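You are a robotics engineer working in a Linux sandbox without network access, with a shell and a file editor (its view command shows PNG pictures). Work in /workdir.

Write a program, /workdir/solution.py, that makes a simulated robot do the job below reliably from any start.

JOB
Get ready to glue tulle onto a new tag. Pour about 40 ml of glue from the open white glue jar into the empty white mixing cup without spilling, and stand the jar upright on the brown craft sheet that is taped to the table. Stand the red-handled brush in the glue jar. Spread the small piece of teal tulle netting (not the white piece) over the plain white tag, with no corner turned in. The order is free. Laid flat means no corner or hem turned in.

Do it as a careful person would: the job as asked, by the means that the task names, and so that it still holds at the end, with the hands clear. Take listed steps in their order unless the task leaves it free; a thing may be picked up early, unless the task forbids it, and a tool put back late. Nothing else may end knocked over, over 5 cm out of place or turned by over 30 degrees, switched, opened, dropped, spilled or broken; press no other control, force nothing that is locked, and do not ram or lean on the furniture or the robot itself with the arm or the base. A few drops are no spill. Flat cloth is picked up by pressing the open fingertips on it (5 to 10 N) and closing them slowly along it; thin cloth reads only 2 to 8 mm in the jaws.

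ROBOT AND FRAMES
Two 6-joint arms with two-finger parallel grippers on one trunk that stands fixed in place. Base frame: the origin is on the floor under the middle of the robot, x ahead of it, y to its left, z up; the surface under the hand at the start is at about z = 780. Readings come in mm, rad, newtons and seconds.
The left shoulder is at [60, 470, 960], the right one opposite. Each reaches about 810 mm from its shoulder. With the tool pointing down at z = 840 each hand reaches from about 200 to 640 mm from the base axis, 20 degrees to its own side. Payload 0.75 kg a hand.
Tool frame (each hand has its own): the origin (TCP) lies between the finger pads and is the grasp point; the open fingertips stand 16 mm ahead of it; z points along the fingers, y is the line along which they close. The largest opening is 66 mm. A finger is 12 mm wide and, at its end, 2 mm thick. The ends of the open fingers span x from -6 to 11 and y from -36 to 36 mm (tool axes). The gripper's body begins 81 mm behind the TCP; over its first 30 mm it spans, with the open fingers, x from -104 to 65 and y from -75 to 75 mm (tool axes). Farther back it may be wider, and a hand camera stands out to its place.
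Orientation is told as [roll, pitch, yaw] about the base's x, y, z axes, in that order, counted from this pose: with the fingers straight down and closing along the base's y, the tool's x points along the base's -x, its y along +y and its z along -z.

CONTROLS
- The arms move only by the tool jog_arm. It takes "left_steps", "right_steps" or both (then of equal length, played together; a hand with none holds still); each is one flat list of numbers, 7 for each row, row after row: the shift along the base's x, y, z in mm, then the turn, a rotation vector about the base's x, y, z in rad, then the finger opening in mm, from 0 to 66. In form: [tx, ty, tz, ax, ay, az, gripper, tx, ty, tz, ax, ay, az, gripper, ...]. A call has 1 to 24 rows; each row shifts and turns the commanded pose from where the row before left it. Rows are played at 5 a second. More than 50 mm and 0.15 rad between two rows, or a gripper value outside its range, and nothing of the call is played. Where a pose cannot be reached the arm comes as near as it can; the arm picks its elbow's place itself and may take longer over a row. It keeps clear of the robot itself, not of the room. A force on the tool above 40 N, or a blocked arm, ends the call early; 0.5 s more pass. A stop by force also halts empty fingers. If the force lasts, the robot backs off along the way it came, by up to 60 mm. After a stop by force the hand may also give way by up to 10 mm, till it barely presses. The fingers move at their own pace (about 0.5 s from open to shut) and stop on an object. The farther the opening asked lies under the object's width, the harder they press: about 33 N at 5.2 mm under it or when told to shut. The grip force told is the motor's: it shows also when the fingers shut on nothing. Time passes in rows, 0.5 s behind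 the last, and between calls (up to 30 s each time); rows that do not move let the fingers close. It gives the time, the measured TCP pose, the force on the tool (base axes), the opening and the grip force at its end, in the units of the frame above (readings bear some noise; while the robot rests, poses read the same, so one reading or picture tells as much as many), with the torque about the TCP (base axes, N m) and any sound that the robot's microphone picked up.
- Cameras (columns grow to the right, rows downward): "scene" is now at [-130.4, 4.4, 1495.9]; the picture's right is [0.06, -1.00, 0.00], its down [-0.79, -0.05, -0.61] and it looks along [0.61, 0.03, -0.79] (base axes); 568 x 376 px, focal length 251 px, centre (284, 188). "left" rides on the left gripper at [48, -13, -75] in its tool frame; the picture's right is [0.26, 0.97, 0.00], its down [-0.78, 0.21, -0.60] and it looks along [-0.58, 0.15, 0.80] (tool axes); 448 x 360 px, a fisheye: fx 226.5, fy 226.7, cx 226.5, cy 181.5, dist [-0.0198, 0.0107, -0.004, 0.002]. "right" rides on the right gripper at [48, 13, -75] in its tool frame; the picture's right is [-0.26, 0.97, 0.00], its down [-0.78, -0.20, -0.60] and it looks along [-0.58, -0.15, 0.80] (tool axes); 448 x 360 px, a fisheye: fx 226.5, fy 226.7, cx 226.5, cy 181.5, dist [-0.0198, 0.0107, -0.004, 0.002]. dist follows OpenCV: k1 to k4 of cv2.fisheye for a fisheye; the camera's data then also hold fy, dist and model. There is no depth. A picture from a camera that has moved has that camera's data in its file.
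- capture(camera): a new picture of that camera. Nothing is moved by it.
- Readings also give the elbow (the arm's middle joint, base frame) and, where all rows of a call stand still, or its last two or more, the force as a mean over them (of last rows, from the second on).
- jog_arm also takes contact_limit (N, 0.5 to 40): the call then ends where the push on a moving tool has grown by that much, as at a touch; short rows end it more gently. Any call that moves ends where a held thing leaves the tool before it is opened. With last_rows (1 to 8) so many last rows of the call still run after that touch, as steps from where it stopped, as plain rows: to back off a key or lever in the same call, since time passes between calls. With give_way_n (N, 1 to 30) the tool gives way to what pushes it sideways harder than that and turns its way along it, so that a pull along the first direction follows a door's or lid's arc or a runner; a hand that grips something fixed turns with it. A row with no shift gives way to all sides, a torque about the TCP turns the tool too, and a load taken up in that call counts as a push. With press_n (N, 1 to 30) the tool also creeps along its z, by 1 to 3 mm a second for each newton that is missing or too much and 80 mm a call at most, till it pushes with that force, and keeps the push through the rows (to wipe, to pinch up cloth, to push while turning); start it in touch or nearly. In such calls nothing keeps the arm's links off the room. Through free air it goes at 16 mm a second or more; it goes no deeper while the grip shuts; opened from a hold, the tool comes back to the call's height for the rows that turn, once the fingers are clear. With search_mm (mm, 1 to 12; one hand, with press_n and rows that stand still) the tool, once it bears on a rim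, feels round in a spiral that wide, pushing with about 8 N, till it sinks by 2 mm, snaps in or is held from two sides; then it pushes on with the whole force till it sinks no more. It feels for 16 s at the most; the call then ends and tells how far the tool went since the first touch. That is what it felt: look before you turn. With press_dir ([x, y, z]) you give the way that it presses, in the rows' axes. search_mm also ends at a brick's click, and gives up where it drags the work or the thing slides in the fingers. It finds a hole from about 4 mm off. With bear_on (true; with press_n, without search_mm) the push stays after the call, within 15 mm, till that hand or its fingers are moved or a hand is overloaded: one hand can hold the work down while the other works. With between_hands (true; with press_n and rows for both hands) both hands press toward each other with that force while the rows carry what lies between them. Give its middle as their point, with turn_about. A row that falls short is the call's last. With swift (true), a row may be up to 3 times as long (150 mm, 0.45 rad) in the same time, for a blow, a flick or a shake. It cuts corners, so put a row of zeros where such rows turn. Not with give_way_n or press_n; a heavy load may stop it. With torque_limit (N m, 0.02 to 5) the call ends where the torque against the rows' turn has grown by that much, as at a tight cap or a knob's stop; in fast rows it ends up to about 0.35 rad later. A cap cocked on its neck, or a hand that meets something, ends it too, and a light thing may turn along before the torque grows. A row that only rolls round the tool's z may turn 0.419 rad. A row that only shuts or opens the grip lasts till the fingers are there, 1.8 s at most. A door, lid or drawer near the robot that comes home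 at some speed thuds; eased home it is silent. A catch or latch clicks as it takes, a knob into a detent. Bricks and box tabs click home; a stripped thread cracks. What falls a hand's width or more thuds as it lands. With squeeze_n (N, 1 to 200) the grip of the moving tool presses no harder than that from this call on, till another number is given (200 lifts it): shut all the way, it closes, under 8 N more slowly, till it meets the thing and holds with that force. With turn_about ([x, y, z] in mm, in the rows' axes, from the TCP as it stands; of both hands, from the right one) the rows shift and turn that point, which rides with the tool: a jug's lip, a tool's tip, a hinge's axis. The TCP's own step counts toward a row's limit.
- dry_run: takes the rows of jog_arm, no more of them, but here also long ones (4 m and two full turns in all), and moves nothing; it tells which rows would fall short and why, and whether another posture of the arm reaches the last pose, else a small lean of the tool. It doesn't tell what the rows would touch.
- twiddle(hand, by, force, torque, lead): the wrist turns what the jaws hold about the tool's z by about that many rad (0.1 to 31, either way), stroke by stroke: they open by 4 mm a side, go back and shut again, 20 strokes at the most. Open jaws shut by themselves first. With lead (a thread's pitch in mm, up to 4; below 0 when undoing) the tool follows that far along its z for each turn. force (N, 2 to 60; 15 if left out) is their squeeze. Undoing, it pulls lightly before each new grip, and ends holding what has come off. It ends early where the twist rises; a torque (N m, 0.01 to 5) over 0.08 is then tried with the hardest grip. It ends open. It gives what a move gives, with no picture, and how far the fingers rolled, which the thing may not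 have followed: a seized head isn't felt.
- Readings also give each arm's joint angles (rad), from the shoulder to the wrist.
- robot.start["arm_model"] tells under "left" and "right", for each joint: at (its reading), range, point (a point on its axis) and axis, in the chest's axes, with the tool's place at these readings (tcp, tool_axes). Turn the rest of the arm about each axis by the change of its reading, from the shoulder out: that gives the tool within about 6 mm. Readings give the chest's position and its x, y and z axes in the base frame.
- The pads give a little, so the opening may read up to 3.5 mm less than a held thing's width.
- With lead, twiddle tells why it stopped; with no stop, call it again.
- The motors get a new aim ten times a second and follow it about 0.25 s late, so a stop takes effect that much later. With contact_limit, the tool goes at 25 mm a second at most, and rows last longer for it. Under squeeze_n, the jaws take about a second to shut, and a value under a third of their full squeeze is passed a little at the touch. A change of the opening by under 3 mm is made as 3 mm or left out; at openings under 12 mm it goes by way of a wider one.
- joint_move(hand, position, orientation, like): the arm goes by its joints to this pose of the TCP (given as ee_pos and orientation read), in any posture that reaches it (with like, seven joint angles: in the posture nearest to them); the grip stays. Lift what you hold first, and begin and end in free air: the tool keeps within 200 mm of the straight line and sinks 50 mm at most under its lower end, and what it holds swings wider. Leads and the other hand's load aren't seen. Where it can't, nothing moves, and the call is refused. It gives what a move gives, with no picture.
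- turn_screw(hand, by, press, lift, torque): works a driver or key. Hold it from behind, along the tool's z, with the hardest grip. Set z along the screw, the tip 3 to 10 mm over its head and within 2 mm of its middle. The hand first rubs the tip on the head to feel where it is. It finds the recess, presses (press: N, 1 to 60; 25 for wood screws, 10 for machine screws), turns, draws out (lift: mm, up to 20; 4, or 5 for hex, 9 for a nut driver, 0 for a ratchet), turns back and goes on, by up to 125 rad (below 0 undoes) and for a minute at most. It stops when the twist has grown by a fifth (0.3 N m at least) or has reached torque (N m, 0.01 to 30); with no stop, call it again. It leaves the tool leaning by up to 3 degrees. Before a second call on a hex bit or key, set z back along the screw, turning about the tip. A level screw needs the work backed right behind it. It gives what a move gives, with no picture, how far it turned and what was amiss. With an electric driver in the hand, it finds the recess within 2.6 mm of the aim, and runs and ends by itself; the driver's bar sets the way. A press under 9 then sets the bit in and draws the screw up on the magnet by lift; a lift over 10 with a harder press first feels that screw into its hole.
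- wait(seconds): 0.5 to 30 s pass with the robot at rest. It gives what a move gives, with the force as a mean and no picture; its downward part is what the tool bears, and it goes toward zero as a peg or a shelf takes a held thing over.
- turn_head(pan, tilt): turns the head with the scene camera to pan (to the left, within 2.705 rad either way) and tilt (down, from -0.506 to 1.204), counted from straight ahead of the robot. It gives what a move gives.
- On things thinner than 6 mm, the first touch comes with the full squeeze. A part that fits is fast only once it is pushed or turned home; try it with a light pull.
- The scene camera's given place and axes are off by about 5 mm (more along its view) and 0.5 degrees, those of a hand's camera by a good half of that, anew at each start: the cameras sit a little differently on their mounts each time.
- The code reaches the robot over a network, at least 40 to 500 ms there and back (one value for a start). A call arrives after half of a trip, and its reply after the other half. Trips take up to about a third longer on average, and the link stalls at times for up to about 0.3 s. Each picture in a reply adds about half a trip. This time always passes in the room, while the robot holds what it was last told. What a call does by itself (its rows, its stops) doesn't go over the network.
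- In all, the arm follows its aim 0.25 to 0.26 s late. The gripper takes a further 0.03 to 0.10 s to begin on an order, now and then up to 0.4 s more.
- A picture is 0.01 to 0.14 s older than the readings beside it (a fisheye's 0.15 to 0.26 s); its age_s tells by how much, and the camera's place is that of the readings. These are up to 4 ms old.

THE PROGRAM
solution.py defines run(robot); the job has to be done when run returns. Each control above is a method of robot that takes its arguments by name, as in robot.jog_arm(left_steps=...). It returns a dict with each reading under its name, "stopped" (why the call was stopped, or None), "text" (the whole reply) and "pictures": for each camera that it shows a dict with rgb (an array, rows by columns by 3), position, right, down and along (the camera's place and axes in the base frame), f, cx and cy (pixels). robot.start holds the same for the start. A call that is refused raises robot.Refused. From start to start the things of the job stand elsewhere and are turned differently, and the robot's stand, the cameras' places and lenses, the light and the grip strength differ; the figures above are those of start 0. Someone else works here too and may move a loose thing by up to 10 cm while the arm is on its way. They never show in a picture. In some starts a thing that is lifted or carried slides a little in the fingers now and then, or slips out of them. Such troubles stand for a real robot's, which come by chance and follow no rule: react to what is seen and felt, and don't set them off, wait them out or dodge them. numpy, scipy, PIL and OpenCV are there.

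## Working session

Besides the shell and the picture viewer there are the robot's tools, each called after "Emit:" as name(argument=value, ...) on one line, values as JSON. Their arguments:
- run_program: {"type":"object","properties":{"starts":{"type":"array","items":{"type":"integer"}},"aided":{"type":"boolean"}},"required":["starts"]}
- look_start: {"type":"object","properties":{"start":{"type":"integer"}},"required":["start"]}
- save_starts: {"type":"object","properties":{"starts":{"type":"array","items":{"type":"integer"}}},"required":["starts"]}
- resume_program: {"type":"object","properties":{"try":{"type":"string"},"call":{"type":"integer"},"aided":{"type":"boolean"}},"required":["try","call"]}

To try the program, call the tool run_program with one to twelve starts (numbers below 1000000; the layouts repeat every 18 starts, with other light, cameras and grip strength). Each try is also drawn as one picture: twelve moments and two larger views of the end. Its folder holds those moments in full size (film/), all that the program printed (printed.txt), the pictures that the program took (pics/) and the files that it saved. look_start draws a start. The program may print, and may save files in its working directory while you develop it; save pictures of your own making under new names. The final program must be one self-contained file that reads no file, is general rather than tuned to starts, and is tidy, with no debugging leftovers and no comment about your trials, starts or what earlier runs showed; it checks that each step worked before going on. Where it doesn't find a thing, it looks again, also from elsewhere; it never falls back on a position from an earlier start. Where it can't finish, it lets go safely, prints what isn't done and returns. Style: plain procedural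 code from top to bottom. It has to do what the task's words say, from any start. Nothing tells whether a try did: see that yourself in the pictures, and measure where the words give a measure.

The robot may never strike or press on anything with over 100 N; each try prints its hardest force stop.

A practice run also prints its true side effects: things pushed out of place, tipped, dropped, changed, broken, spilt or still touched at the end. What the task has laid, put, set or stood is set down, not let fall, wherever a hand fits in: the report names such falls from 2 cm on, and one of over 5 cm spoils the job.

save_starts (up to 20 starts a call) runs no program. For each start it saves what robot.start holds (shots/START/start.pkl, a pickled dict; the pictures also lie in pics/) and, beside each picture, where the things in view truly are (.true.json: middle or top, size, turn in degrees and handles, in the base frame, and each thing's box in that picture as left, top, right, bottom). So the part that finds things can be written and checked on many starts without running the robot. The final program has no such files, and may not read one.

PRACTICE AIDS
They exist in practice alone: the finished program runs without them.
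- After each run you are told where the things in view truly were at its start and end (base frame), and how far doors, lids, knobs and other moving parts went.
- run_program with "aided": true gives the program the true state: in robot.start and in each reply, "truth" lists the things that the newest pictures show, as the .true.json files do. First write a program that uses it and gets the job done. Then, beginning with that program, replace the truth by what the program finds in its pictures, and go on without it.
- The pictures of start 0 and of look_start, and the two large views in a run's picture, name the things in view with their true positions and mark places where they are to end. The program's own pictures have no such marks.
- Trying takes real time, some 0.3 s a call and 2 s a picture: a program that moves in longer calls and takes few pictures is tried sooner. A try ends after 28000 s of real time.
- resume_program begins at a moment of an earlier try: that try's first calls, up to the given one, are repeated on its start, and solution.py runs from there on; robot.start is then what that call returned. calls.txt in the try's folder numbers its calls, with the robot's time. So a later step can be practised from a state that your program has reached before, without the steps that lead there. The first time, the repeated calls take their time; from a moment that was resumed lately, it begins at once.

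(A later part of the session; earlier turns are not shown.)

Emit:
run_program(starts=[2030,2029,2025,2019,2022,2026], aided=true)

```text
start 2030: the program ran to its end; ended at 293 s after 149 calls; force stops 0; side effects: cup tipped; spilled 39 ml or g; cup was pushed out of place; cup is still touched; something was spilt; picture: runs/042_start2030/film.png
truly, at the start (base frame, mm): glue jar middle [463.0, 307.0, 822.0], turned -150.0 degrees; mixing cup middle [425.0, 441.0, 805.0], turned 167.0 degrees; craft sheet top [690.0, 70.0, 780.0], turned -90.0 degrees; glue brush middle [288.0, -55.0, 785.0], turned -90.0 degrees; tulle piece middle [440.0, -51.0, 783.0], its own corners [[400.0, -20.0, 780.0], [411.0, -92.0, 781.0], [480.0, -84.0, 781.0], [468.0, -9.0, 782.0]], 99% lying open; white chipboard tag top [330.0, 206.0, 781.0], turned 110.0 degrees; heat tool switch middle [602.0, -490.0, 834.0], slid to 0.0 (shut 0.0, open 10.0); heat tool middle [597.0, -479.0, 805.0], turned -65.0 degrees; white chipboard tag middle [330.0, 206.0, 781.0], turned 110.0 degrees; sponge middle [715.0, -480.0, 796.0]; brown chipboard tag middle [600.0, 430.0, 781.0], turned -87.0 degrees; paper towel middle [639.0, -199.0, 782.0], its own corners [[611.0, -116.0, 782.0], [561.0, -238.0, 781.0], [668.0, -282.0, 780.0], [718.0, -160.0, 781.0]], 100% lying open
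truly, at the end (base frame, mm): glue jar middle [603.0, 166.0, 823.0], turned -178.0 degrees; mixing cup middle [709.0, 308.0, 1159.0], turned -12.0 degrees; craft sheet top [690.0, 70.0, 780.0], turned -90.0 degrees; glue brush middle [609.0, 148.0, 865.0], turned 22.0 degrees; tulle piece middle [440.0, -51.0, 783.0], its own corners [[400.0, -20.0, 780.0], [411.0, -92.0, 781.0], [480.0, -84.0, 781.0], [468.0, -9.0, 782.0]], 99% lying open; white chipboard tag top [330.0, 206.0, 781.0], turned 110.0 degrees; tulle piece middle [638.0, 290.0, 783.0], its own corners [[575.0, 336.0, 781.0], [576.0, 239.0, 781.0], [699.0, 235.0, 781.0], [697.0, 345.0, 780.0]], 95% lying open; dream stamp middle [750.0, 435.0, 793.0], turned -84.0 degrees; brown chipboard tag middle [600.0, 430.0, 781.0], turned -87.0 degrees; wide brush middle [967.0, 236.0, 865.0], turned -12.0 degrees; heat tool middle [597.0, -479.0, 805.0], turned -65.0 degrees; fine brush middle [972.0, 199.0, 865.0], turned -131.0 degrees; decorated tag middle [685.0, 49.0, 792.0], turned -87.0 degrees; navy ink pad lid middle [845.0, 470.0, 794.0], turned -90.0 degrees; brush pot middle [965.0, 220.0, 830.0], turned -90.0 degrees
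truly, parts that move: heat tool switch slides from 0 (shut) to 10 (open) mm: 0 at the start, 0 to 0 on the way, 0 at the end
The cup holds about 38 ml of glue.

start 2029: the program ran to its end; ended at 314 s after 182 calls; force stops 0; side effects: cup tipped; spilled 36 ml or g; cup was pushed out of place; cup is still touched; something was spilt; picture: runs/042_start2029/film.png
truly, at the start (base frame, mm): glue jar middle [421.0, 244.0, 822.0], turned -7.0 degrees; mixing cup middle [284.0, 288.0, 805.0], turned 35.0 degrees; craft sheet top [690.0, 70.0, 780.0], turned -90.0 degrees; glue brush middle [288.0, -55.0, 785.0], turned -90.0 degrees; tulle piece middle [440.0, -51.0, 783.0], its own corners [[400.0, -20.0, 780.0], [411.0, -92.0, 781.0], [480.0, -84.0, 781.0], [468.0, -9.0, 782.0]], 99% lying open; white chipboard tag top [343.0, 151.0, 781.0], turned 95.0 degrees; heat tool switch middle [602.0, -490.0, 834.0], slid to 0.0 (shut 0.0, open 10.0); heat tool middle [597.0, -479.0, 805.0], turned -65.0 degrees; white chipboard tag middle [343.0, 151.0, 781.0], turned 95.0 degrees; sponge middle [715.0, -480.0, 796.0]; paper towel middle [639.0, -199.0, 782.0], its own corners [[611.0, -116.0, 782.0], [561.0, -238.0, 781.0], [668.0, -282.0, 780.0], [718.0, -160.0, 781.0]], 100% lying open
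truly, at the end (base frame, mm): glue jar middle [581.0, 162.0, 823.0], turned 18.0 degrees; mixing cup middle [692.0, 304.0, 1155.0], turned 70.0 degrees; craft sheet top [690.0, 70.0, 780.0], turned -90.0 degrees; glue brush middle [587.0, 144.0, 865.0], turned 25.0 degrees; tulle piece middle [440.0, -51.0, 783.0], its own corners [[400.0, -20.0, 780.0], [411.0, -92.0, 781.0], [480.0, -84.0, 781.0], [468.0, -9.0, 782.0]], 99% lying open; white chipboard tag top [343.0, 151.0, 781.0], turned 95.0 degrees; tulle piece middle [638.0, 290.0, 783.0], its own corners [[575.0, 336.0, 781.0], [576.0, 239.0, 781.0], [699.0, 235.0, 781.0], [697.0, 346.0, 780.0]], 96% lying open; brown chipboard tag middle [600.0, 430.0, 781.0], turned -87.0 degrees; heat tool middle [597.0, -479.0, 805.0], turned -65.0 degrees; wide brush middle [967.0, 236.0, 865.0], turned -12.0 degrees; decorated tag middle [685.0, 49.0, 792.0], turned -87.0 degrees; navy ink pad lid middle [845.0, 470.0, 794.0], turned -90.0 degrees; brush pot middle [965.0, 220.0, 830.0], turned -90.0 degrees
truly, parts that move: heat tool switch slides from 0 (shut) to 10 (open) mm: 0 at the start, 0 to 0 on the way, 0 at the end
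The cup holds about 39 ml of glue.

start 2025: the program ran to its end; ended at 313 s after 188 calls; force stops 0; side effects: cup tipped; spilled 37 ml or g; cup was pushed out of place; cup is still touched; something was spilt; picture: runs/042_start2025/film.png
truly, at the start (base frame, mm): glue jar middle [499.0, 396.0, 822.0], turned -91.0 degrees; mixing cup middle [348.0, 353.0, 805.0], turned -27.0 degrees; craft sheet top [740.0, 70.0, 780.0], turned -90.0 degrees; glue brush middle [338.0, -55.0, 785.0], turned -90.0 degrees; tulle piece middle [490.0, -51.0, 783.0], its own corners [[450.0, -20.0, 780.0], [461.0, -92.0, 781.0], [530.0, -84.0, 781.0], [518.0, -9.0, 782.0]], 99% lying open; white chipboard tag top [455.0, 140.0, 781.0], turned -141.0 degrees; heat tool middle [647.0, -479.0, 805.0], turned -65.0 degrees; sponge middle [765.0, -480.0, 796.0]
truly, at the end (base frame, mm): glue jar middle [614.0, 169.0, 823.0], turned -84.0 degrees; mixing cup middle [692.0, 318.0, 1159.0], turned 166.0 degrees; craft sheet top [740.0, 70.0, 780.0], turned -90.0 degrees; glue brush middle [617.0, 150.0, 866.0], turned 21.0 degrees; tulle piece middle [490.0, -51.0, 783.0], its own corners [[450.0, -20.0, 780.0], [461.0, -92.0, 781.0], [530.0, -84.0, 781.0], [518.0, -9.0, 782.0]], 99% lying open; white chipboard tag top [455.0, 140.0, 781.0], turned -141.0 degrees; tulle piece middle [688.0, 289.0, 782.0], its own corners [[624.0, 336.0, 780.0], [627.0, 236.0, 781.0], [749.0, 234.0, 781.0], [747.0, 346.0, 780.0]], 98% lying open; brown chipboard tag middle [650.0, 430.0, 781.0], turned -87.0 degrees; decorated tag middle [735.0, 49.0, 792.0], turned -87.0 degrees; heat tool middle [647.0, -479.0, 805.0], turned -65.0 degrees; white chipboard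 tag middle [455.0, 140.0, 781.0], turned -141.0 degrees; wide brush middle [1017.0, 236.0, 865.0], turned -12.0 degrees
truly, parts that move: heat tool switch slides from 0 (shut) to 10 (open) mm: 0 at the start, 0 to 0 on the way, 0 at the end
The cup holds about 39 ml of glue.

start 2019: the program ran to its end; ended at 314 s after 160 calls; force stops 0; side effects: cup tipped; spilled 40 ml or g; cup was pushed out of place; cup is still touched; something was spilt; picture: runs/042_start2019/film.png
truly, at the start (base frame, mm): glue jar middle [483.0, 422.0, 822.0], turned -56.0 degrees; mixing cup middle [300.0, 343.0, 805.0], turned -153.0 degrees; craft sheet top [690.0, -30.0, 780.0], turned -90.0 degrees; glue brush middle [288.0, -155.0, 785.0], turned -90.0 degrees; tulle piece middle [440.0, -151.0, 783.0], its own corners [[400.0, -120.0, 780.0], [411.0, -192.0, 781.0], [480.0, -184.0, 781.0], [468.0, -109.0, 782.0]], 99% lying open; white chipboard tag top [353.0, 182.0, 781.0], turned 12.0 degrees; white chipboard tag middle [353.0, 182.0, 781.0], turned 12.0 degrees; brown chipboard tag middle [600.0, 330.0, 781.0], turned -87.0 degrees; grey chipboard tag middle [600.0, 530.0, 781.0], turned -88.0 degrees; tulle piece middle [638.0, 191.0, 783.0], its own corners [[575.0, 236.0, 781.0], [578.0, 138.0, 781.0], [700.0, 138.0, 781.0], [697.0, 245.0, 782.0]], 92% lying open; thanks stamp middle [740.0, 425.0, 793.0], turned -93.0 degrees; dream stamp middle [750.0, 335.0, 793.0], turned -84.0 degrees; embosser lever middle [668.0, 720.0, 862.0], turned to -28.0 degrees (shut -28.0, open 0.0)
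truly, at the end (base frame, mm): glue jar middle [583.0, 54.0, 823.0], turned -61.0 degrees; mixing cup middle [699.0, 344.0, 1152.0], turned -89.0 degrees; craft sheet top [690.0, -30.0, 780.0], turned -90.0 degrees; glue brush middle [591.0, 36.0, 865.0], turned 24.0 degrees; tulle piece middle [440.0, -151.0, 783.0], its own corners [[400.0, -120.0, 780.0], [411.0, -192.0, 781.0], [480.0, -184.0, 781.0], [468.0, -109.0, 782.0]], 99% lying open; white chipboard tag top [353.0, 182.0, 781.0], turned 12.0 degrees; dream stamp middle [750.0, 335.0, 793.0], turned -84.0 degrees; brown chipboard tag middle [600.0, 330.0, 781.0], turned -87.0 degrees; thanks stamp middle [740.0, 425.0, 793.0], turned -93.0 degrees; tulle piece middle [638.0, 191.0, 783.0], its own corners [[575.0, 236.0, 781.0], [578.0, 138.0, 781.0], [700.0, 138.0, 781.0], [697.0, 245.0, 782.0]], 92% lying open; navy ink pad lid middle [845.0, 370.0, 794.0], turned -90.0 degrees; heat tool middle [597.0, -579.0, 805.0], turned -65.0 degrees; grey chipboard tag middle [600.0, 530.0, 781.0], turned -88.0 degrees; wide brush middle [967.0, 136.0, 865.0], turned -12.0 degrees
truly, parts that move: embosser lever turns from -28 (shut) to 0 (open) degrees: -28 at the start, -28 to -28 on the way, -28 at the end; heat tool switch slides from 0 (shut) to 10 (open) mm: 0 at the start, 0 to 0 on the way, 0 at the end
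The cup holds about 41 ml of glue.

start 2022: the program ran to its end; ended at 340 s after 193 calls; force stops 0; side effects: cup tipped; spilled 39 ml or g; cup was pushed out of place; cup is still touched; something was spilt; picture: runs/042_start2022/film.png
truly, at the start (base frame, mm): glue jar middle [405.0, 181.0, 822.0], turned -79.0 degrees; mixing cup middle [359.0, 297.0, 805.0], turned 107.0 degrees; craft sheet top [690.0, 70.0, 780.0], turned -90.0 degrees; glue brush middle [288.0, -55.0, 785.0], turned -90.0 degrees; tulle piece middle [440.0, -51.0, 783.0], its own corners [[400.0, -20.0, 780.0], [411.0, -92.0, 781.0], [480.0, -84.0, 781.0], [468.0, -9.0, 782.0]], 99% lying open; white chipboard tag top [377.0, 74.0, 781.0], turned -86.0 degrees; white chipboard tag middle [377.0, 74.0, 781.0], turned -86.0 degrees; tulle piece middle [638.0, 291.0, 783.0], its own corners [[575.0, 336.0, 781.0], [578.0, 239.0, 781.0], [700.0, 238.0, 781.0], [697.0, 345.0, 782.0]], 92% lying open; brown chipboard tag middle [600.0, 430.0, 781.0], turned -87.0 degrees
truly, at the end (base frame, mm): glue jar middle [582.0, 176.0, 823.0], turned -91.0 degrees; mixing cup middle [691.0, 329.0, 1154.0], turned 25.0 degrees; craft sheet top [690.0, 70.0, 780.0], turned -90.0 degrees; glue brush middle [591.0, 159.0, 865.0], turned 26.0 degrees; tulle piece middle [440.0, -51.0, 783.0], its own corners [[400.0, -20.0, 780.0], [411.0, -92.0, 781.0], [480.0, -84.0, 781.0], [468.0, -9.0, 782.0]], 99% lying open; white chipboard tag top [377.0, 74.0, 781.0], turned -86.0 degrees; tulle piece middle [638.0, 290.0, 783.0], its own corners [[575.0, 336.0, 781.0], [576.0, 239.0, 781.0], [698.0, 235.0, 781.0], [697.0, 345.0, 780.0]], 95% lying open; dream stamp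 middle [750.0, 435.0, 793.0], turned -84.0 degrees; brown chipboard tag middle [600.0, 430.0, 781.0], turned -87.0 degrees; heat tool middle [597.0, -479.0, 805.0], turned -65.0 degrees; wide brush middle [967.0, 236.0, 865.0], turned -12.0 degrees; navy ink pad lid middle [845.0, 470.0, 794.0], turned -90.0 degrees; fine brush middle [972.0, 199.0, 865.0], turned -131.0 degrees; decorated tag middle [685.0, 49.0, 792.0], turned -87.0 degrees; brush pot middle [965.0, 220.0, 830.0], turned -90.0 degrees
The cup holds about 38 ml of glue.

start 2026: the program ran to its end; ended at 346 s after 140 calls; force stops 0; side effects: cup tipped; spilled 41 ml or g; cup was pushed out of place; cup is still touched; something was spilt; picture: runs/042_start2026/film.png
truly, at the start (base frame, mm): glue jar middle [419.0, 249.0, 822.0], turned 84.0 degrees; mixing cup middle [309.0, 356.0, 805.0], turned -153.0 degrees; craft sheet top [690.0, 70.0, 780.0], turned -90.0 degrees; glue brush middle [288.0, -55.0, 785.0], turned -90.0 degrees; tulle piece middle [440.0, -51.0, 783.0], its own corners [[400.0, -20.0, 780.0], [411.0, -92.0, 781.0], [480.0, -84.0, 781.0], [468.0, -9.0, 782.0]], 99% lying open; white chipboard tag top [433.0, 109.0, 781.0], turned 47.0 degrees; white chipboard tag middle [433.0, 109.0, 781.0], turned 47.0 degrees
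truly, at the end (base frame, mm): glue jar middle [582.0, 178.0, 823.0], turned 67.0 degrees; mixing cup middle [688.0, 338.0, 1155.0], turned -84.0 degrees; craft sheet top [690.0, 70.0, 780.0], turned -90.0 degrees; glue brush middle [587.0, 160.0, 865.0], turned 22.0 degrees; tulle piece middle [440.0, -51.0, 783.0], its own corners [[400.0, -20.0, 780.0], [411.0, -92.0, 781.0], [480.0, -84.0, 781.0], [468.0, -9.0, 782.0]], 99% lying open; white chipboard tag top [433.0, 109.0, 781.0], turned 47.0 degrees; tulle piece middle [638.0, 290.0, 783.0], its own corners [[575.0, 336.0, 781.0], [576.0, 239.0, 781.0], [699.0, 235.0, 781.0], [698.0, 345.0, 780.0]], 95% lying open; dream stamp middle [750.0, 435.0, 793.0], turned -84.0 degrees; brown chipboard tag middle [600.0, 430.0, 781.0], turned -87.0 degrees; heat tool middle [597.0, -479.0, 805.0], turned -65.0 degrees; wide brush middle [967.0, 236.0, 865.0], turned -12.0 degrees; navy ink pad lid middle [845.0, 470.0, 794.0], turned -90.0 degrees; fine brush middle [972.0, 199.0, 865.0], turned -131.0 degrees; decorated tag middle [685.0, 49.0, 792.0], turned -87.0 degrees; brush pot middle [965.0, 220.0, 830.0], turned -90.0 degrees
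The cup holds about 38 ml of glue.
```

```bash
cd /workdir && for d in runs/042_*; do echo $d $(grep -E "PORTION" $d/dev.txt | awk '{printf "%s:%s ", $3,$4}'); grep -E "TROUBLE|STOPPED|EXC" $d/dev.txt | cut -c1-140; grep -E "ALIGN|jar down|brush shut" $d/dev.txt | cut -c1-110 | tr '\n' '|'; echo; done
```

```text
runs/042_start2019 51.0:1.59 57.0:3.4 63.0:10.3 67.9:15.2 71.9:25.4 73.8:33.0 74.3:36.9 74.8:41.1
160s#40 jar down J[584.0 64.0 829.0] tilt 15|192s#44 brush shut 6.6 B[288.0 -155.0 785.0] tilt 91 z [776.0, 793.0]|214s#46 ALIGN [0.00 2.43 9.5] 30.1 miss[-8.9 2.43]|219s#48 ALIGN [-0.00 -0.40 -3.4] 29.3 miss[5.8 3.8]|
runs/042_start2022 51.0:0.00 57.0:0.00 63.0:19.0 66.2:23.5 68.5:37.4 69.0:36.9 69.5:38.0
172s#37 jar down J[584.0 175.0 827.0] tilt 10|204s#41 brush shut 6.4 B[289.0 -54.0 785.0] tilt 91 z [778.0, 793.0]|228s#43 ALIGN [-0.00 1.88 5.6] 29.2 miss[-6.1 2.23]|233s#45 ALIGN [0.00 -5.0 -1.09] 33.5 miss[1.21 4.8]|239s#47 ALIGN [-0.00 1.59 0.61] 29.6 miss[-0.12 -1.34]|
runs/042_start2025 51.0:0.64 57.0:5.2 63.0:16.6 66.6:24.1 68.8:31.9 69.5:37.1 70.0:39.1
159s#38 jar down J[616.0 168.0 823.0] tilt 1|194s#42 brush shut 6.2 B[338.0 -55.0 785.0] tilt 91 z [777.0, 793.0]|217s#44 ALIGN [0.00 -1.62 -3.8] 20.0 miss[3.6 -2.41]|
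runs/042_start2026 51.0:1.65 57.0:8.1 62.4:11.8 67.0:25.6 68.9:38.5
162s#32 jar down J[584.0 177.0 823.0] tilt 0|197s#36 brush shut 6.4 B[289.0 -55.0 785.0] tilt 91 z [778.0, 793.0]|224s#38 ALIGN [0.00 -10.8 3.7] 37.4 miss[-3.3 6.3]|234s#40 ALIGN [0.00 1.82 2.35] 32.4 miss[-3.2 -3.3]|
runs/042_start2029 51.0:1.40 57.0:2.69 63.0:16.2 66.8:32.6 67.3:38.7
144s#31 jar down J[584.0 160.0 823.0] tilt 1|180s#35 brush shut 5.8 B[289.0 -61.0 785.0] tilt 92 z [776.0, 794.0]|206s#37 ALIGN [0.00 6.1 -3.4] 14.5 miss[5.9 -6.1]|212s#39 ALIGN [0.00 0.17 -0.83] 18.3 miss[1.40 0.86]|
runs/042_start2030 51.0:0.00 57.0:0.00 63.0:15.1 67.0:38.5
130s#28 jar down J[606.0 166.0 825.0] tilt 4|164s#32 brush shut 6.2 B[289.0 -57.0 785.0] tilt 91 z [778.0, 792.0]|188s#34 ALIGN [0.00 3.2 -6.4] 17.5 miss[6.3 -10.7]|195s#36 ALIGN [0.00 -2.15 0.91] 19.7 miss[-1.25 -6.6]|
```

```bash
cd /workdir && ./build.sh final && python3 tools/undefined.py; grep -nE "note\(|truth|DEV|SKIP|open\(|pickle" solution.py; awk 'length>120' solution.py | wc -l; wc -l solution.py; cp solution.py final_v4.py; rm -rf src_v4; cp -r src src_v4; cat src/20_cam.py src/40_search.py
```

```text
undefined set()
unused {'run'}
long lines 0
0
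1411 solution.py
# ---------------------------------------------------------------- pictures

CAMERA_PLACE = {'left': np.array([48.0, -13.0, -75.0]), 'right': np.array([48.0, 13.0, -75.0])}
FINGER_OUTLINES = np.array([[[9.1, -49.2, 2], [8.6, -33.6, 16], [-1.0, -33.5, 16], [-15.2, -37.6, -3]],
                            [[9.4, 49.3, 2], [8.8, 33.7, 16], [-0.6, 33.5, 16], [-4.9, 32.8, -3]]])
GREY, BLUE, GREEN, TEAL = 0, 1, 2, 3


def overexposed(picture):
    return (picture['rgb'].max(2) > 250).mean()


def look(robot, camera, tries=3):
    """The least overexposed of a few new pictures, with its shades: log grey, blue and green over red, and teal."""
    pictures = []
    while len(pictures) < tries and all(overexposed(picture) > 0.12 for picture in pictures):
        pictures.append(robot.capture(camera=camera)['pictures'][camera])
    picture = dict(min(pictures, key=overexposed))
    for name in ('position', 'right', 'down', 'along'):
        picture[name] = np.array(picture[name], float)
    if camera in STATE['mount']:
        picture['position'] = picture['position'] + pose(camera)[1] @ STATE['mount'][camera]
    logs = np.log(cv2.GaussianBlur(picture['rgb'].astype(np.float32), (0, 0), 0.7) + 10)
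    teal = np.log(picture['rgb'].astype(np.float32) + 10) @ np.float32([-0.7, 1.0, -0.3])
    picture['shades'] = np.dstack([logs.mean(2), logs[..., 2] - logs[..., 0], logs[..., 1] - logs[..., 0], teal])
    return picture


def project(picture, points):
    """Pixels (column, row) of points in the base frame."""
    d = np.asarray(points, float) - picture['position']
    x, y, z = d @ picture['right'], d @ picture['down'], d @ picture['along']
    if 'dist' in picture:
        off = np.hypot(x, y) + 1e-9
        angle = np.arctan2(off, z)
        scale = angle * np.polyval([*picture['dist'][::-1], 1.0], np.minimum(angle, 1.5) ** 2) / off
    else:
        scale = 1 / np.maximum(z, 1e-6)
    return np.stack([picture['cx'] + picture['f'] * x * scale,
                     picture['cy'] + picture.get('fy', picture['f']) * y * scale], -1)


def sample(picture, points, image=None):
    """The picture's shades, or an image's values, at a 2-D array of points; NaN outside the picture."""
    image = picture['shades'] if image is None else image
    pixels = project(picture, points).astype(np.float32)
    return cv2.remap(image.astype(np.float32), pixels[..., 0], pixels[..., 1], cv2.INTER_LINEAR,
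                     borderMode=cv2.BORDER_CONSTANT, borderValue=[np.nan] * 4)


def grid(middle, half, cell, across=(1, 0, 0), along=(0, 1, 0)):
    """Points of a square round `middle`: columns run `across`, rows `along`."""
    steps = np.arange(-int(half / cell), int(half / cell) + 1) * cell
    return middle + steps[None, :, None] * np.array(across) + steps[:, None, None] * np.array(along)


def on_plane(picture, points, through, normal=UP):
    """Where the lines of sight to the points cross a plane."""
    sight = points - picture['position']
    return picture['position'] + sight * ((through - picture['position']) @ normal / (sight @ normal))[..., None]


def rescaled(picture, point, scale):
    """Where a thing truly is that looks `scale` times too large when taken to be at `point`."""
    return picture['position'] + (point - picture['position']) / scale


def against_table(picture, middle):
    """The picture's shades less those of the bare table round `middle`; dark specks in glare count as teal."""
    points, brightest = grid(np.r_[middle[:2], TABLE], 240, 4), picture['rgb'].max(2)
    seen = np.isfinite(sample(picture, points, brightest)) & (points[..., 0] < 560)
    if seen.sum() < 100:
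        return picture['shades'] * np.nan
    near, level = sample(picture, points)[seen], sample(picture, points, brightest)[seen]
    table = np.median(near[near[:, GREY] >= np.percentile(near[:, GREY], 60)], 0)
    exposed = (level < 245) & (level > 0.8 * min(np.percentile(level, 85), 245))
    if exposed.any():
        table[BLUE:] = np.median(near[exposed, BLUE:], 0)
    shades = picture['shades'] - table
    specks = cv2.morphologyEx(picture['rgb'][..., 0], cv2.MORPH_BLACKHAT, disc(3)) / 255
    shades[..., TEAL] = np.where(brightest > 250, np.clip(3 * (specks - 0.016), 0, 0.1), shades[..., TEAL])
    return shades


def on_workplace(points):
    """Whether points lie on the near part of the table, clear of the supplies along its back."""
    return (points[..., 0] > 200) & (points[..., 0] < 740)


def smooth(values, sigma):
    """A blur that leaves NaN out."""
    known = np.isfinite(values).astype(np.float32)
    total = cv2.GaussianBlur(np.nan_to_num(values).astype(np.float32), (0, 0), sigma)
    return np.where(known > 0, total / (cv2.GaussianBlur(known, (0, 0), sigma) + 1e-6), np.nan)


def patches(mask, least):
    """The connected parts of a mask with at least so many cells, the largest first."""
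    _, labels, stats, _ = cv2.connectedComponentsWithStats(mask.astype(np.uint8))
    areas = stats[:, cv2.CC_STAT_AREA]
    return [labels == k for k in np.argsort(-areas) if k and areas[k] >= least]


def disc(radius):
    return cv2.getStructuringElement(cv2.MORPH_ELLIPSE, (2 * int(radius) + 1,) * 2)


def fit_mount(picture):
    """How far the left camera sits from its given place (tool axes), by the outline of the open fingers."""
    position, axes = pose('left')
    outline = np.vstack([np.linspace(finger[k], finger[k + 1], 12) for finger in FINGER_OUTLINES for k in range(3)])
    edges = np.hypot(*np.gradient(np.log(np.minimum(cv2.GaussianBlur(picture['rgb'].mean(2), (0, 0), 1.0), 170) + 40)))
    shift = np.zeros(3)
    for reach, step in ((9, 1.0), (1, 0.2)):
        steps = np.arange(-reach, reach + step / 2, step)
        shifts = shift + np.stack(np.meshgrid(steps, steps, steps), -1).reshape(-1, 1, 3)
        scores = sample(picture, position + (outline - shifts) @ axes.T, edges).mean(1)
        shift = shifts[scores.argmax(), 0]
    return shift, scores.max()


# ---------------------------------------------------------------- looking for things

FINDERS = {'jar': find_jar, 'cup': find_cup, 'tag': find_tag, 'tulle': find_tulle, 'brush': find_brush,
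           'bare spot': find_bare_spot}
SURVEY = [np.array([x, y, TABLE])
          for x, y in ((360, 400), (470, 380), (470, 170), (350, 150), (410, -100), (300, -100))]
SWEEP = [np.array([x, y, TABLE]) for x, y in product((330, 490), (480, 330, 180, 30, -120))]


def sighting(hand, target, distance, axes, aside=12.0):
    """The pose with these axes in which the camera sees a target `aside` degrees off the fingers' line."""
    return target - distance * (axes @ ry(-np.radians(aside)))[:, 2] - axes @ CAMERA_PLACE[hand], axes


def look_at(robot, hand, target, distance, azimuth=None):
    """A picture of a place from above, leaning no more than reach needs."""
    outward = bearing(hand, target)
    upright = attitude(outward if azimuth is None else azimuth, 0)
    leans = np.radians(np.arange(0, 55, 3))
    views = [sighting(hand, target, distance, tipped(outward, lean) @ upright) for lean in leans]
    view = next((view for view in views if in_reach(hand, *view, 585)), views[-1])
    travel(robot, hand, *pulled_in(hand, *view), floor=min(SAFE_HEIGHT, max(view[0][2], 900.0)))
    return look(robot, hand)


def notice(name, picture, near, search):
    """Look for a thing in a picture and keep what is found."""
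    found = FINDERS[name](picture, near, search)
    note('  notice', name, found and (found['at'], found['score']), compare(name, found))  # DEV
    if found:
        STATE['seen'][name] = found
    return found


def survey(robot):
    """Look over the whole workplace and keep the clearest sight of each thing."""
    pictures, shifts = [], []
    for place in SURVEY:
        pictures.append(look_at(robot, 'left', place, 330, 0.5 * bearing('left', place)))
        shifts.append(fit_mount(pictures[-1]))
    STATE['mount']['left'] = np.median([shift for shift, _ in sorted(shifts, key=lambda shift: -shift[1])[:3]], 0)
    for name in ('jar', 'cup', 'tag', 'tulle', 'brush'):
        finds = [found for picture, place in zip(pictures, SURVEY) if (found := FINDERS[name](picture, place, 230))]
        if finds:
            STATE['seen'][name] = max(finds, key=lambda found: found['score'])
            note('  survey', name, STATE['seen'][name]['at'], [f['score'] for f in finds], compare(name, STATE['seen'][name]))  # DEV


def locate(robot, name, hand='left', azimuth=None, distance=215):
    """A close sight of a thing: where it was last seen, else round that place, else anywhere on the workplace."""
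    last = STATE['seen'][name]['at'] if name in STATE['seen'] else SURVEY[0]
    places = [(last, distance)] + [(last + 70 * heading(a), 300) for a in np.radians([180, 0, 90, 270])]
    places += [(place, 260) for place in sorted(SWEEP, key=lambda place: apart(place, last))]
    for place, far in places:
        found = notice(name, look_at(robot, hand, place, far, azimuth), place, 150 if far == distance else 190)
        if found and (far > distance or apart(found['at'], place) > 45):
            found = notice(name, look_at(robot, hand, found['at'], distance, azimuth), found['at'], 60)
        if found:
            return found
    raise Unfinished(f'the {name} was not found')


def locate_sheet(robot):
    """Find the craft sheet with the head's camera, both arms out of its view."""
    for hand in SHOULDER:
        park(robot, hand)
    for pan, tilt in product((0.1, 0.3, -0.1), (0.8, 0.65)):
        STATE['reply'] = robot.turn_head(pan=pan, tilt=tilt)
        middle = find_sheet(look(robot, 'scene'))
        if middle is not None:
            STATE['sheet'] = middle
            STATE['seen']['bare spot'] = dict(at=middle - 150 * heading(bearing('left', middle)))
            return
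    raise Unfinished('the craft sheet was not found')
```

```bash
cd /workdir && grep -H "jar down" runs/0[23]*/dev.txt | awk '{print $NF}' | sort -n | uniq -c | tr '\n' ';'; echo; grep -E "jar shut|grip|jar down|JAR|sunk|pressed" runs/042_start2019/dev.txt | cut -c1-120 | awk 'NR<6 || NR>24'; echo;  grep -E "jar shut|grip|jar down|JAR|sunk|pressed" runs/042_start2022/dev.txt | cut -c1-120 | awk 'NR<6 || NR>22'
```

```text
     20 0;     20 1;     20 2;     13 3;      3 4;      5 5;      2 6;      5 7;      2 8;      1 9;      1 10;      1 11;
62s#12 jar shut 55.0 [31.7] [-0.50 -0.02 -4.7]
68s#13   grip [0.09 0.37 4.4] 0.33 53.4 J[349.0 443.0 864.0] tilt 3
71s#14   grip [0.36 -0.04 4.4] 0.31 53.4 J[335.0 423.0 873.0] tilt 25
73s#15   grip [0.60 0.11 2.78] 0.25 53.4 J[319.0 394.0 885.0] tilt 48
79s#16   grip [0.63 -0.00 2.69] 0.25 53.4 J[321.0 390.0 885.0] tilt 48
131s#36   grip [-0.83 0.41 2.91] 0.27 53.0 J[320.0 386.0 879.0] tilt 36
141s#37   grip [-0.92 0.08 1.61] 0.26 53.0 J[318.0 386.0 876.0] tilt 33
141s#38   grip [-1.04 0.08 1.71] 0.26 53.0 J[318.0 386.0 876.0] tilt 33
141s#39   grip [-1.17 0.17 1.82] 0.26 53.0 J[318.0 386.0 876.0] tilt 33
154s#40   grip [-1.42 0.62 1.34] 0.23 53.0 J[582.0 71.0 840.0] tilt 14
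157s#40   sunk [-1.19 -0.85 0.78] [-4.0 1.70 3.4]
160s#40   pressed [0.01 -2.95 -0.42] [-3.2 1.50 8.0]
160s#40 jar down J[584.0 64.0 829.0] tilt 15
165s#41 JAR J[583.0 54.0 823.0] tilt 0
186s#44   sunk [-1.33 -0.39 4.8] [-10.3 26.5 9.2]
189s#44   pressed [-1.33 -0.39 4.8] [-9.7 23.3 8.8]

72s#12 jar shut 52.6 [30.6] [1.11 0.83 -5.9]
78s#13   grip [-1.35 -0.82 5.6] 0.31 52.5 J[299.0 203.0 861.0] tilt 2
82s#14   grip [-1.54 -1.06 5.9] 0.25 52.5 J[314.0 223.0 879.0] tilt 23
85s#15   grip [-1.59 -1.02 6.1] 0.26 52.5 J[333.0 255.0 886.0] tilt 45
92s#16   grip [-1.81 -1.61 6.4] 0.24 52.5 J[334.0 254.0 886.0] tilt 45
152s#34   grip [-2.92 -1.04 4.7] 0.19 52.3 J[337.0 256.0 882.0] tilt 38
152s#35   grip [-3.2 -1.27 4.8] 0.19 52.3 J[337.0 256.0 882.0] tilt 38
152s#36   grip [-3.3 -1.39 4.9] 0.19 52.3 J[337.0 256.0 882.0] tilt 38
164s#37   grip [-1.37 -0.50 2.35] 0.27 52.3 J[581.0 177.0 842.0] tilt 9
169s#37   sunk [0.28 -0.19 0.40] [4.0 -3.8 3.2]
172s#37   pressed [2.28 -0.49 -0.50] [1.90 -2.40 7.1]
172s#37 jar down J[584.0 175.0 827.0] tilt 10
178s#38 JAR J[583.0 176.0 823.0] tilt 0
198s#41   sunk [0.59 -0.14 1.20] [1.60 -6.8 5.4]
200s#41   pressed [0.59 -0.04 1.00] [4.2 -10.5 8.6]
```

```bash
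cd /workdir && for s in 2019 2022 2025; do grep -E "grip|PORTION" runs/042_start$s/dev.txt | awk '/PORTION/{printf "P%s:%s tilt%s @%s | ", $3,$4,$NF,$1}'; echo; done; grep -H "PORTION" runs/03[0-5]*/dev.txt | awk '{split($1,a,"/"); k=a[2]; n[k]++; t[k]=$NF} END{for(k in n) print n[k], t[k]}' | sort -n | tr '\n' ';'
```

```text
P51.0:1.59 tilt48 @79s#18 | P57.0:3.4 tilt44 @87s#21 | P63.0:10.3 tilt37 @95s#24 | P67.9:15.2 tilt37 @104s#27 | P71.9:25.4 tilt36 @113s#30 | P73.8:33.0 tilt36 @122s#33 | P74.3:36.9 tilt36 @131s#36 | P74.8:41.1 tilt33 @141s#39 | 
P51.0:0.00 tilt45 @92s#18 | P57.0:0.00 tilt45 @100s#21 | P63.0:19.0 tilt45 @110s#24 | P66.2:23.5 tilt44 @121s#27 | P68.5:37.4 tilt38 @131s#30 | P69.0:36.9 tilt38 @142s#33 | P69.5:38.0 tilt38 @152s#36 | 
P51.0:0.64 tilt45 @83s#19 | P57.0:5.2 tilt45 @91s#22 | P63.0:16.6 tilt42 @101s#25 | P66.6:24.1 tilt42 @110s#28 | P68.8:31.9 tilt42 @120s#31 | P69.5:37.1 tilt42 @129s#34 | P70.0:39.1 tilt42 @139s#37 | 
4 44;4 47;4 48;4 48;5 40;5 42;5 42;5 44;5 45;5 45;5 45;5 46;5 47;6 38;6 41;6 45;8 36;13 36;
```

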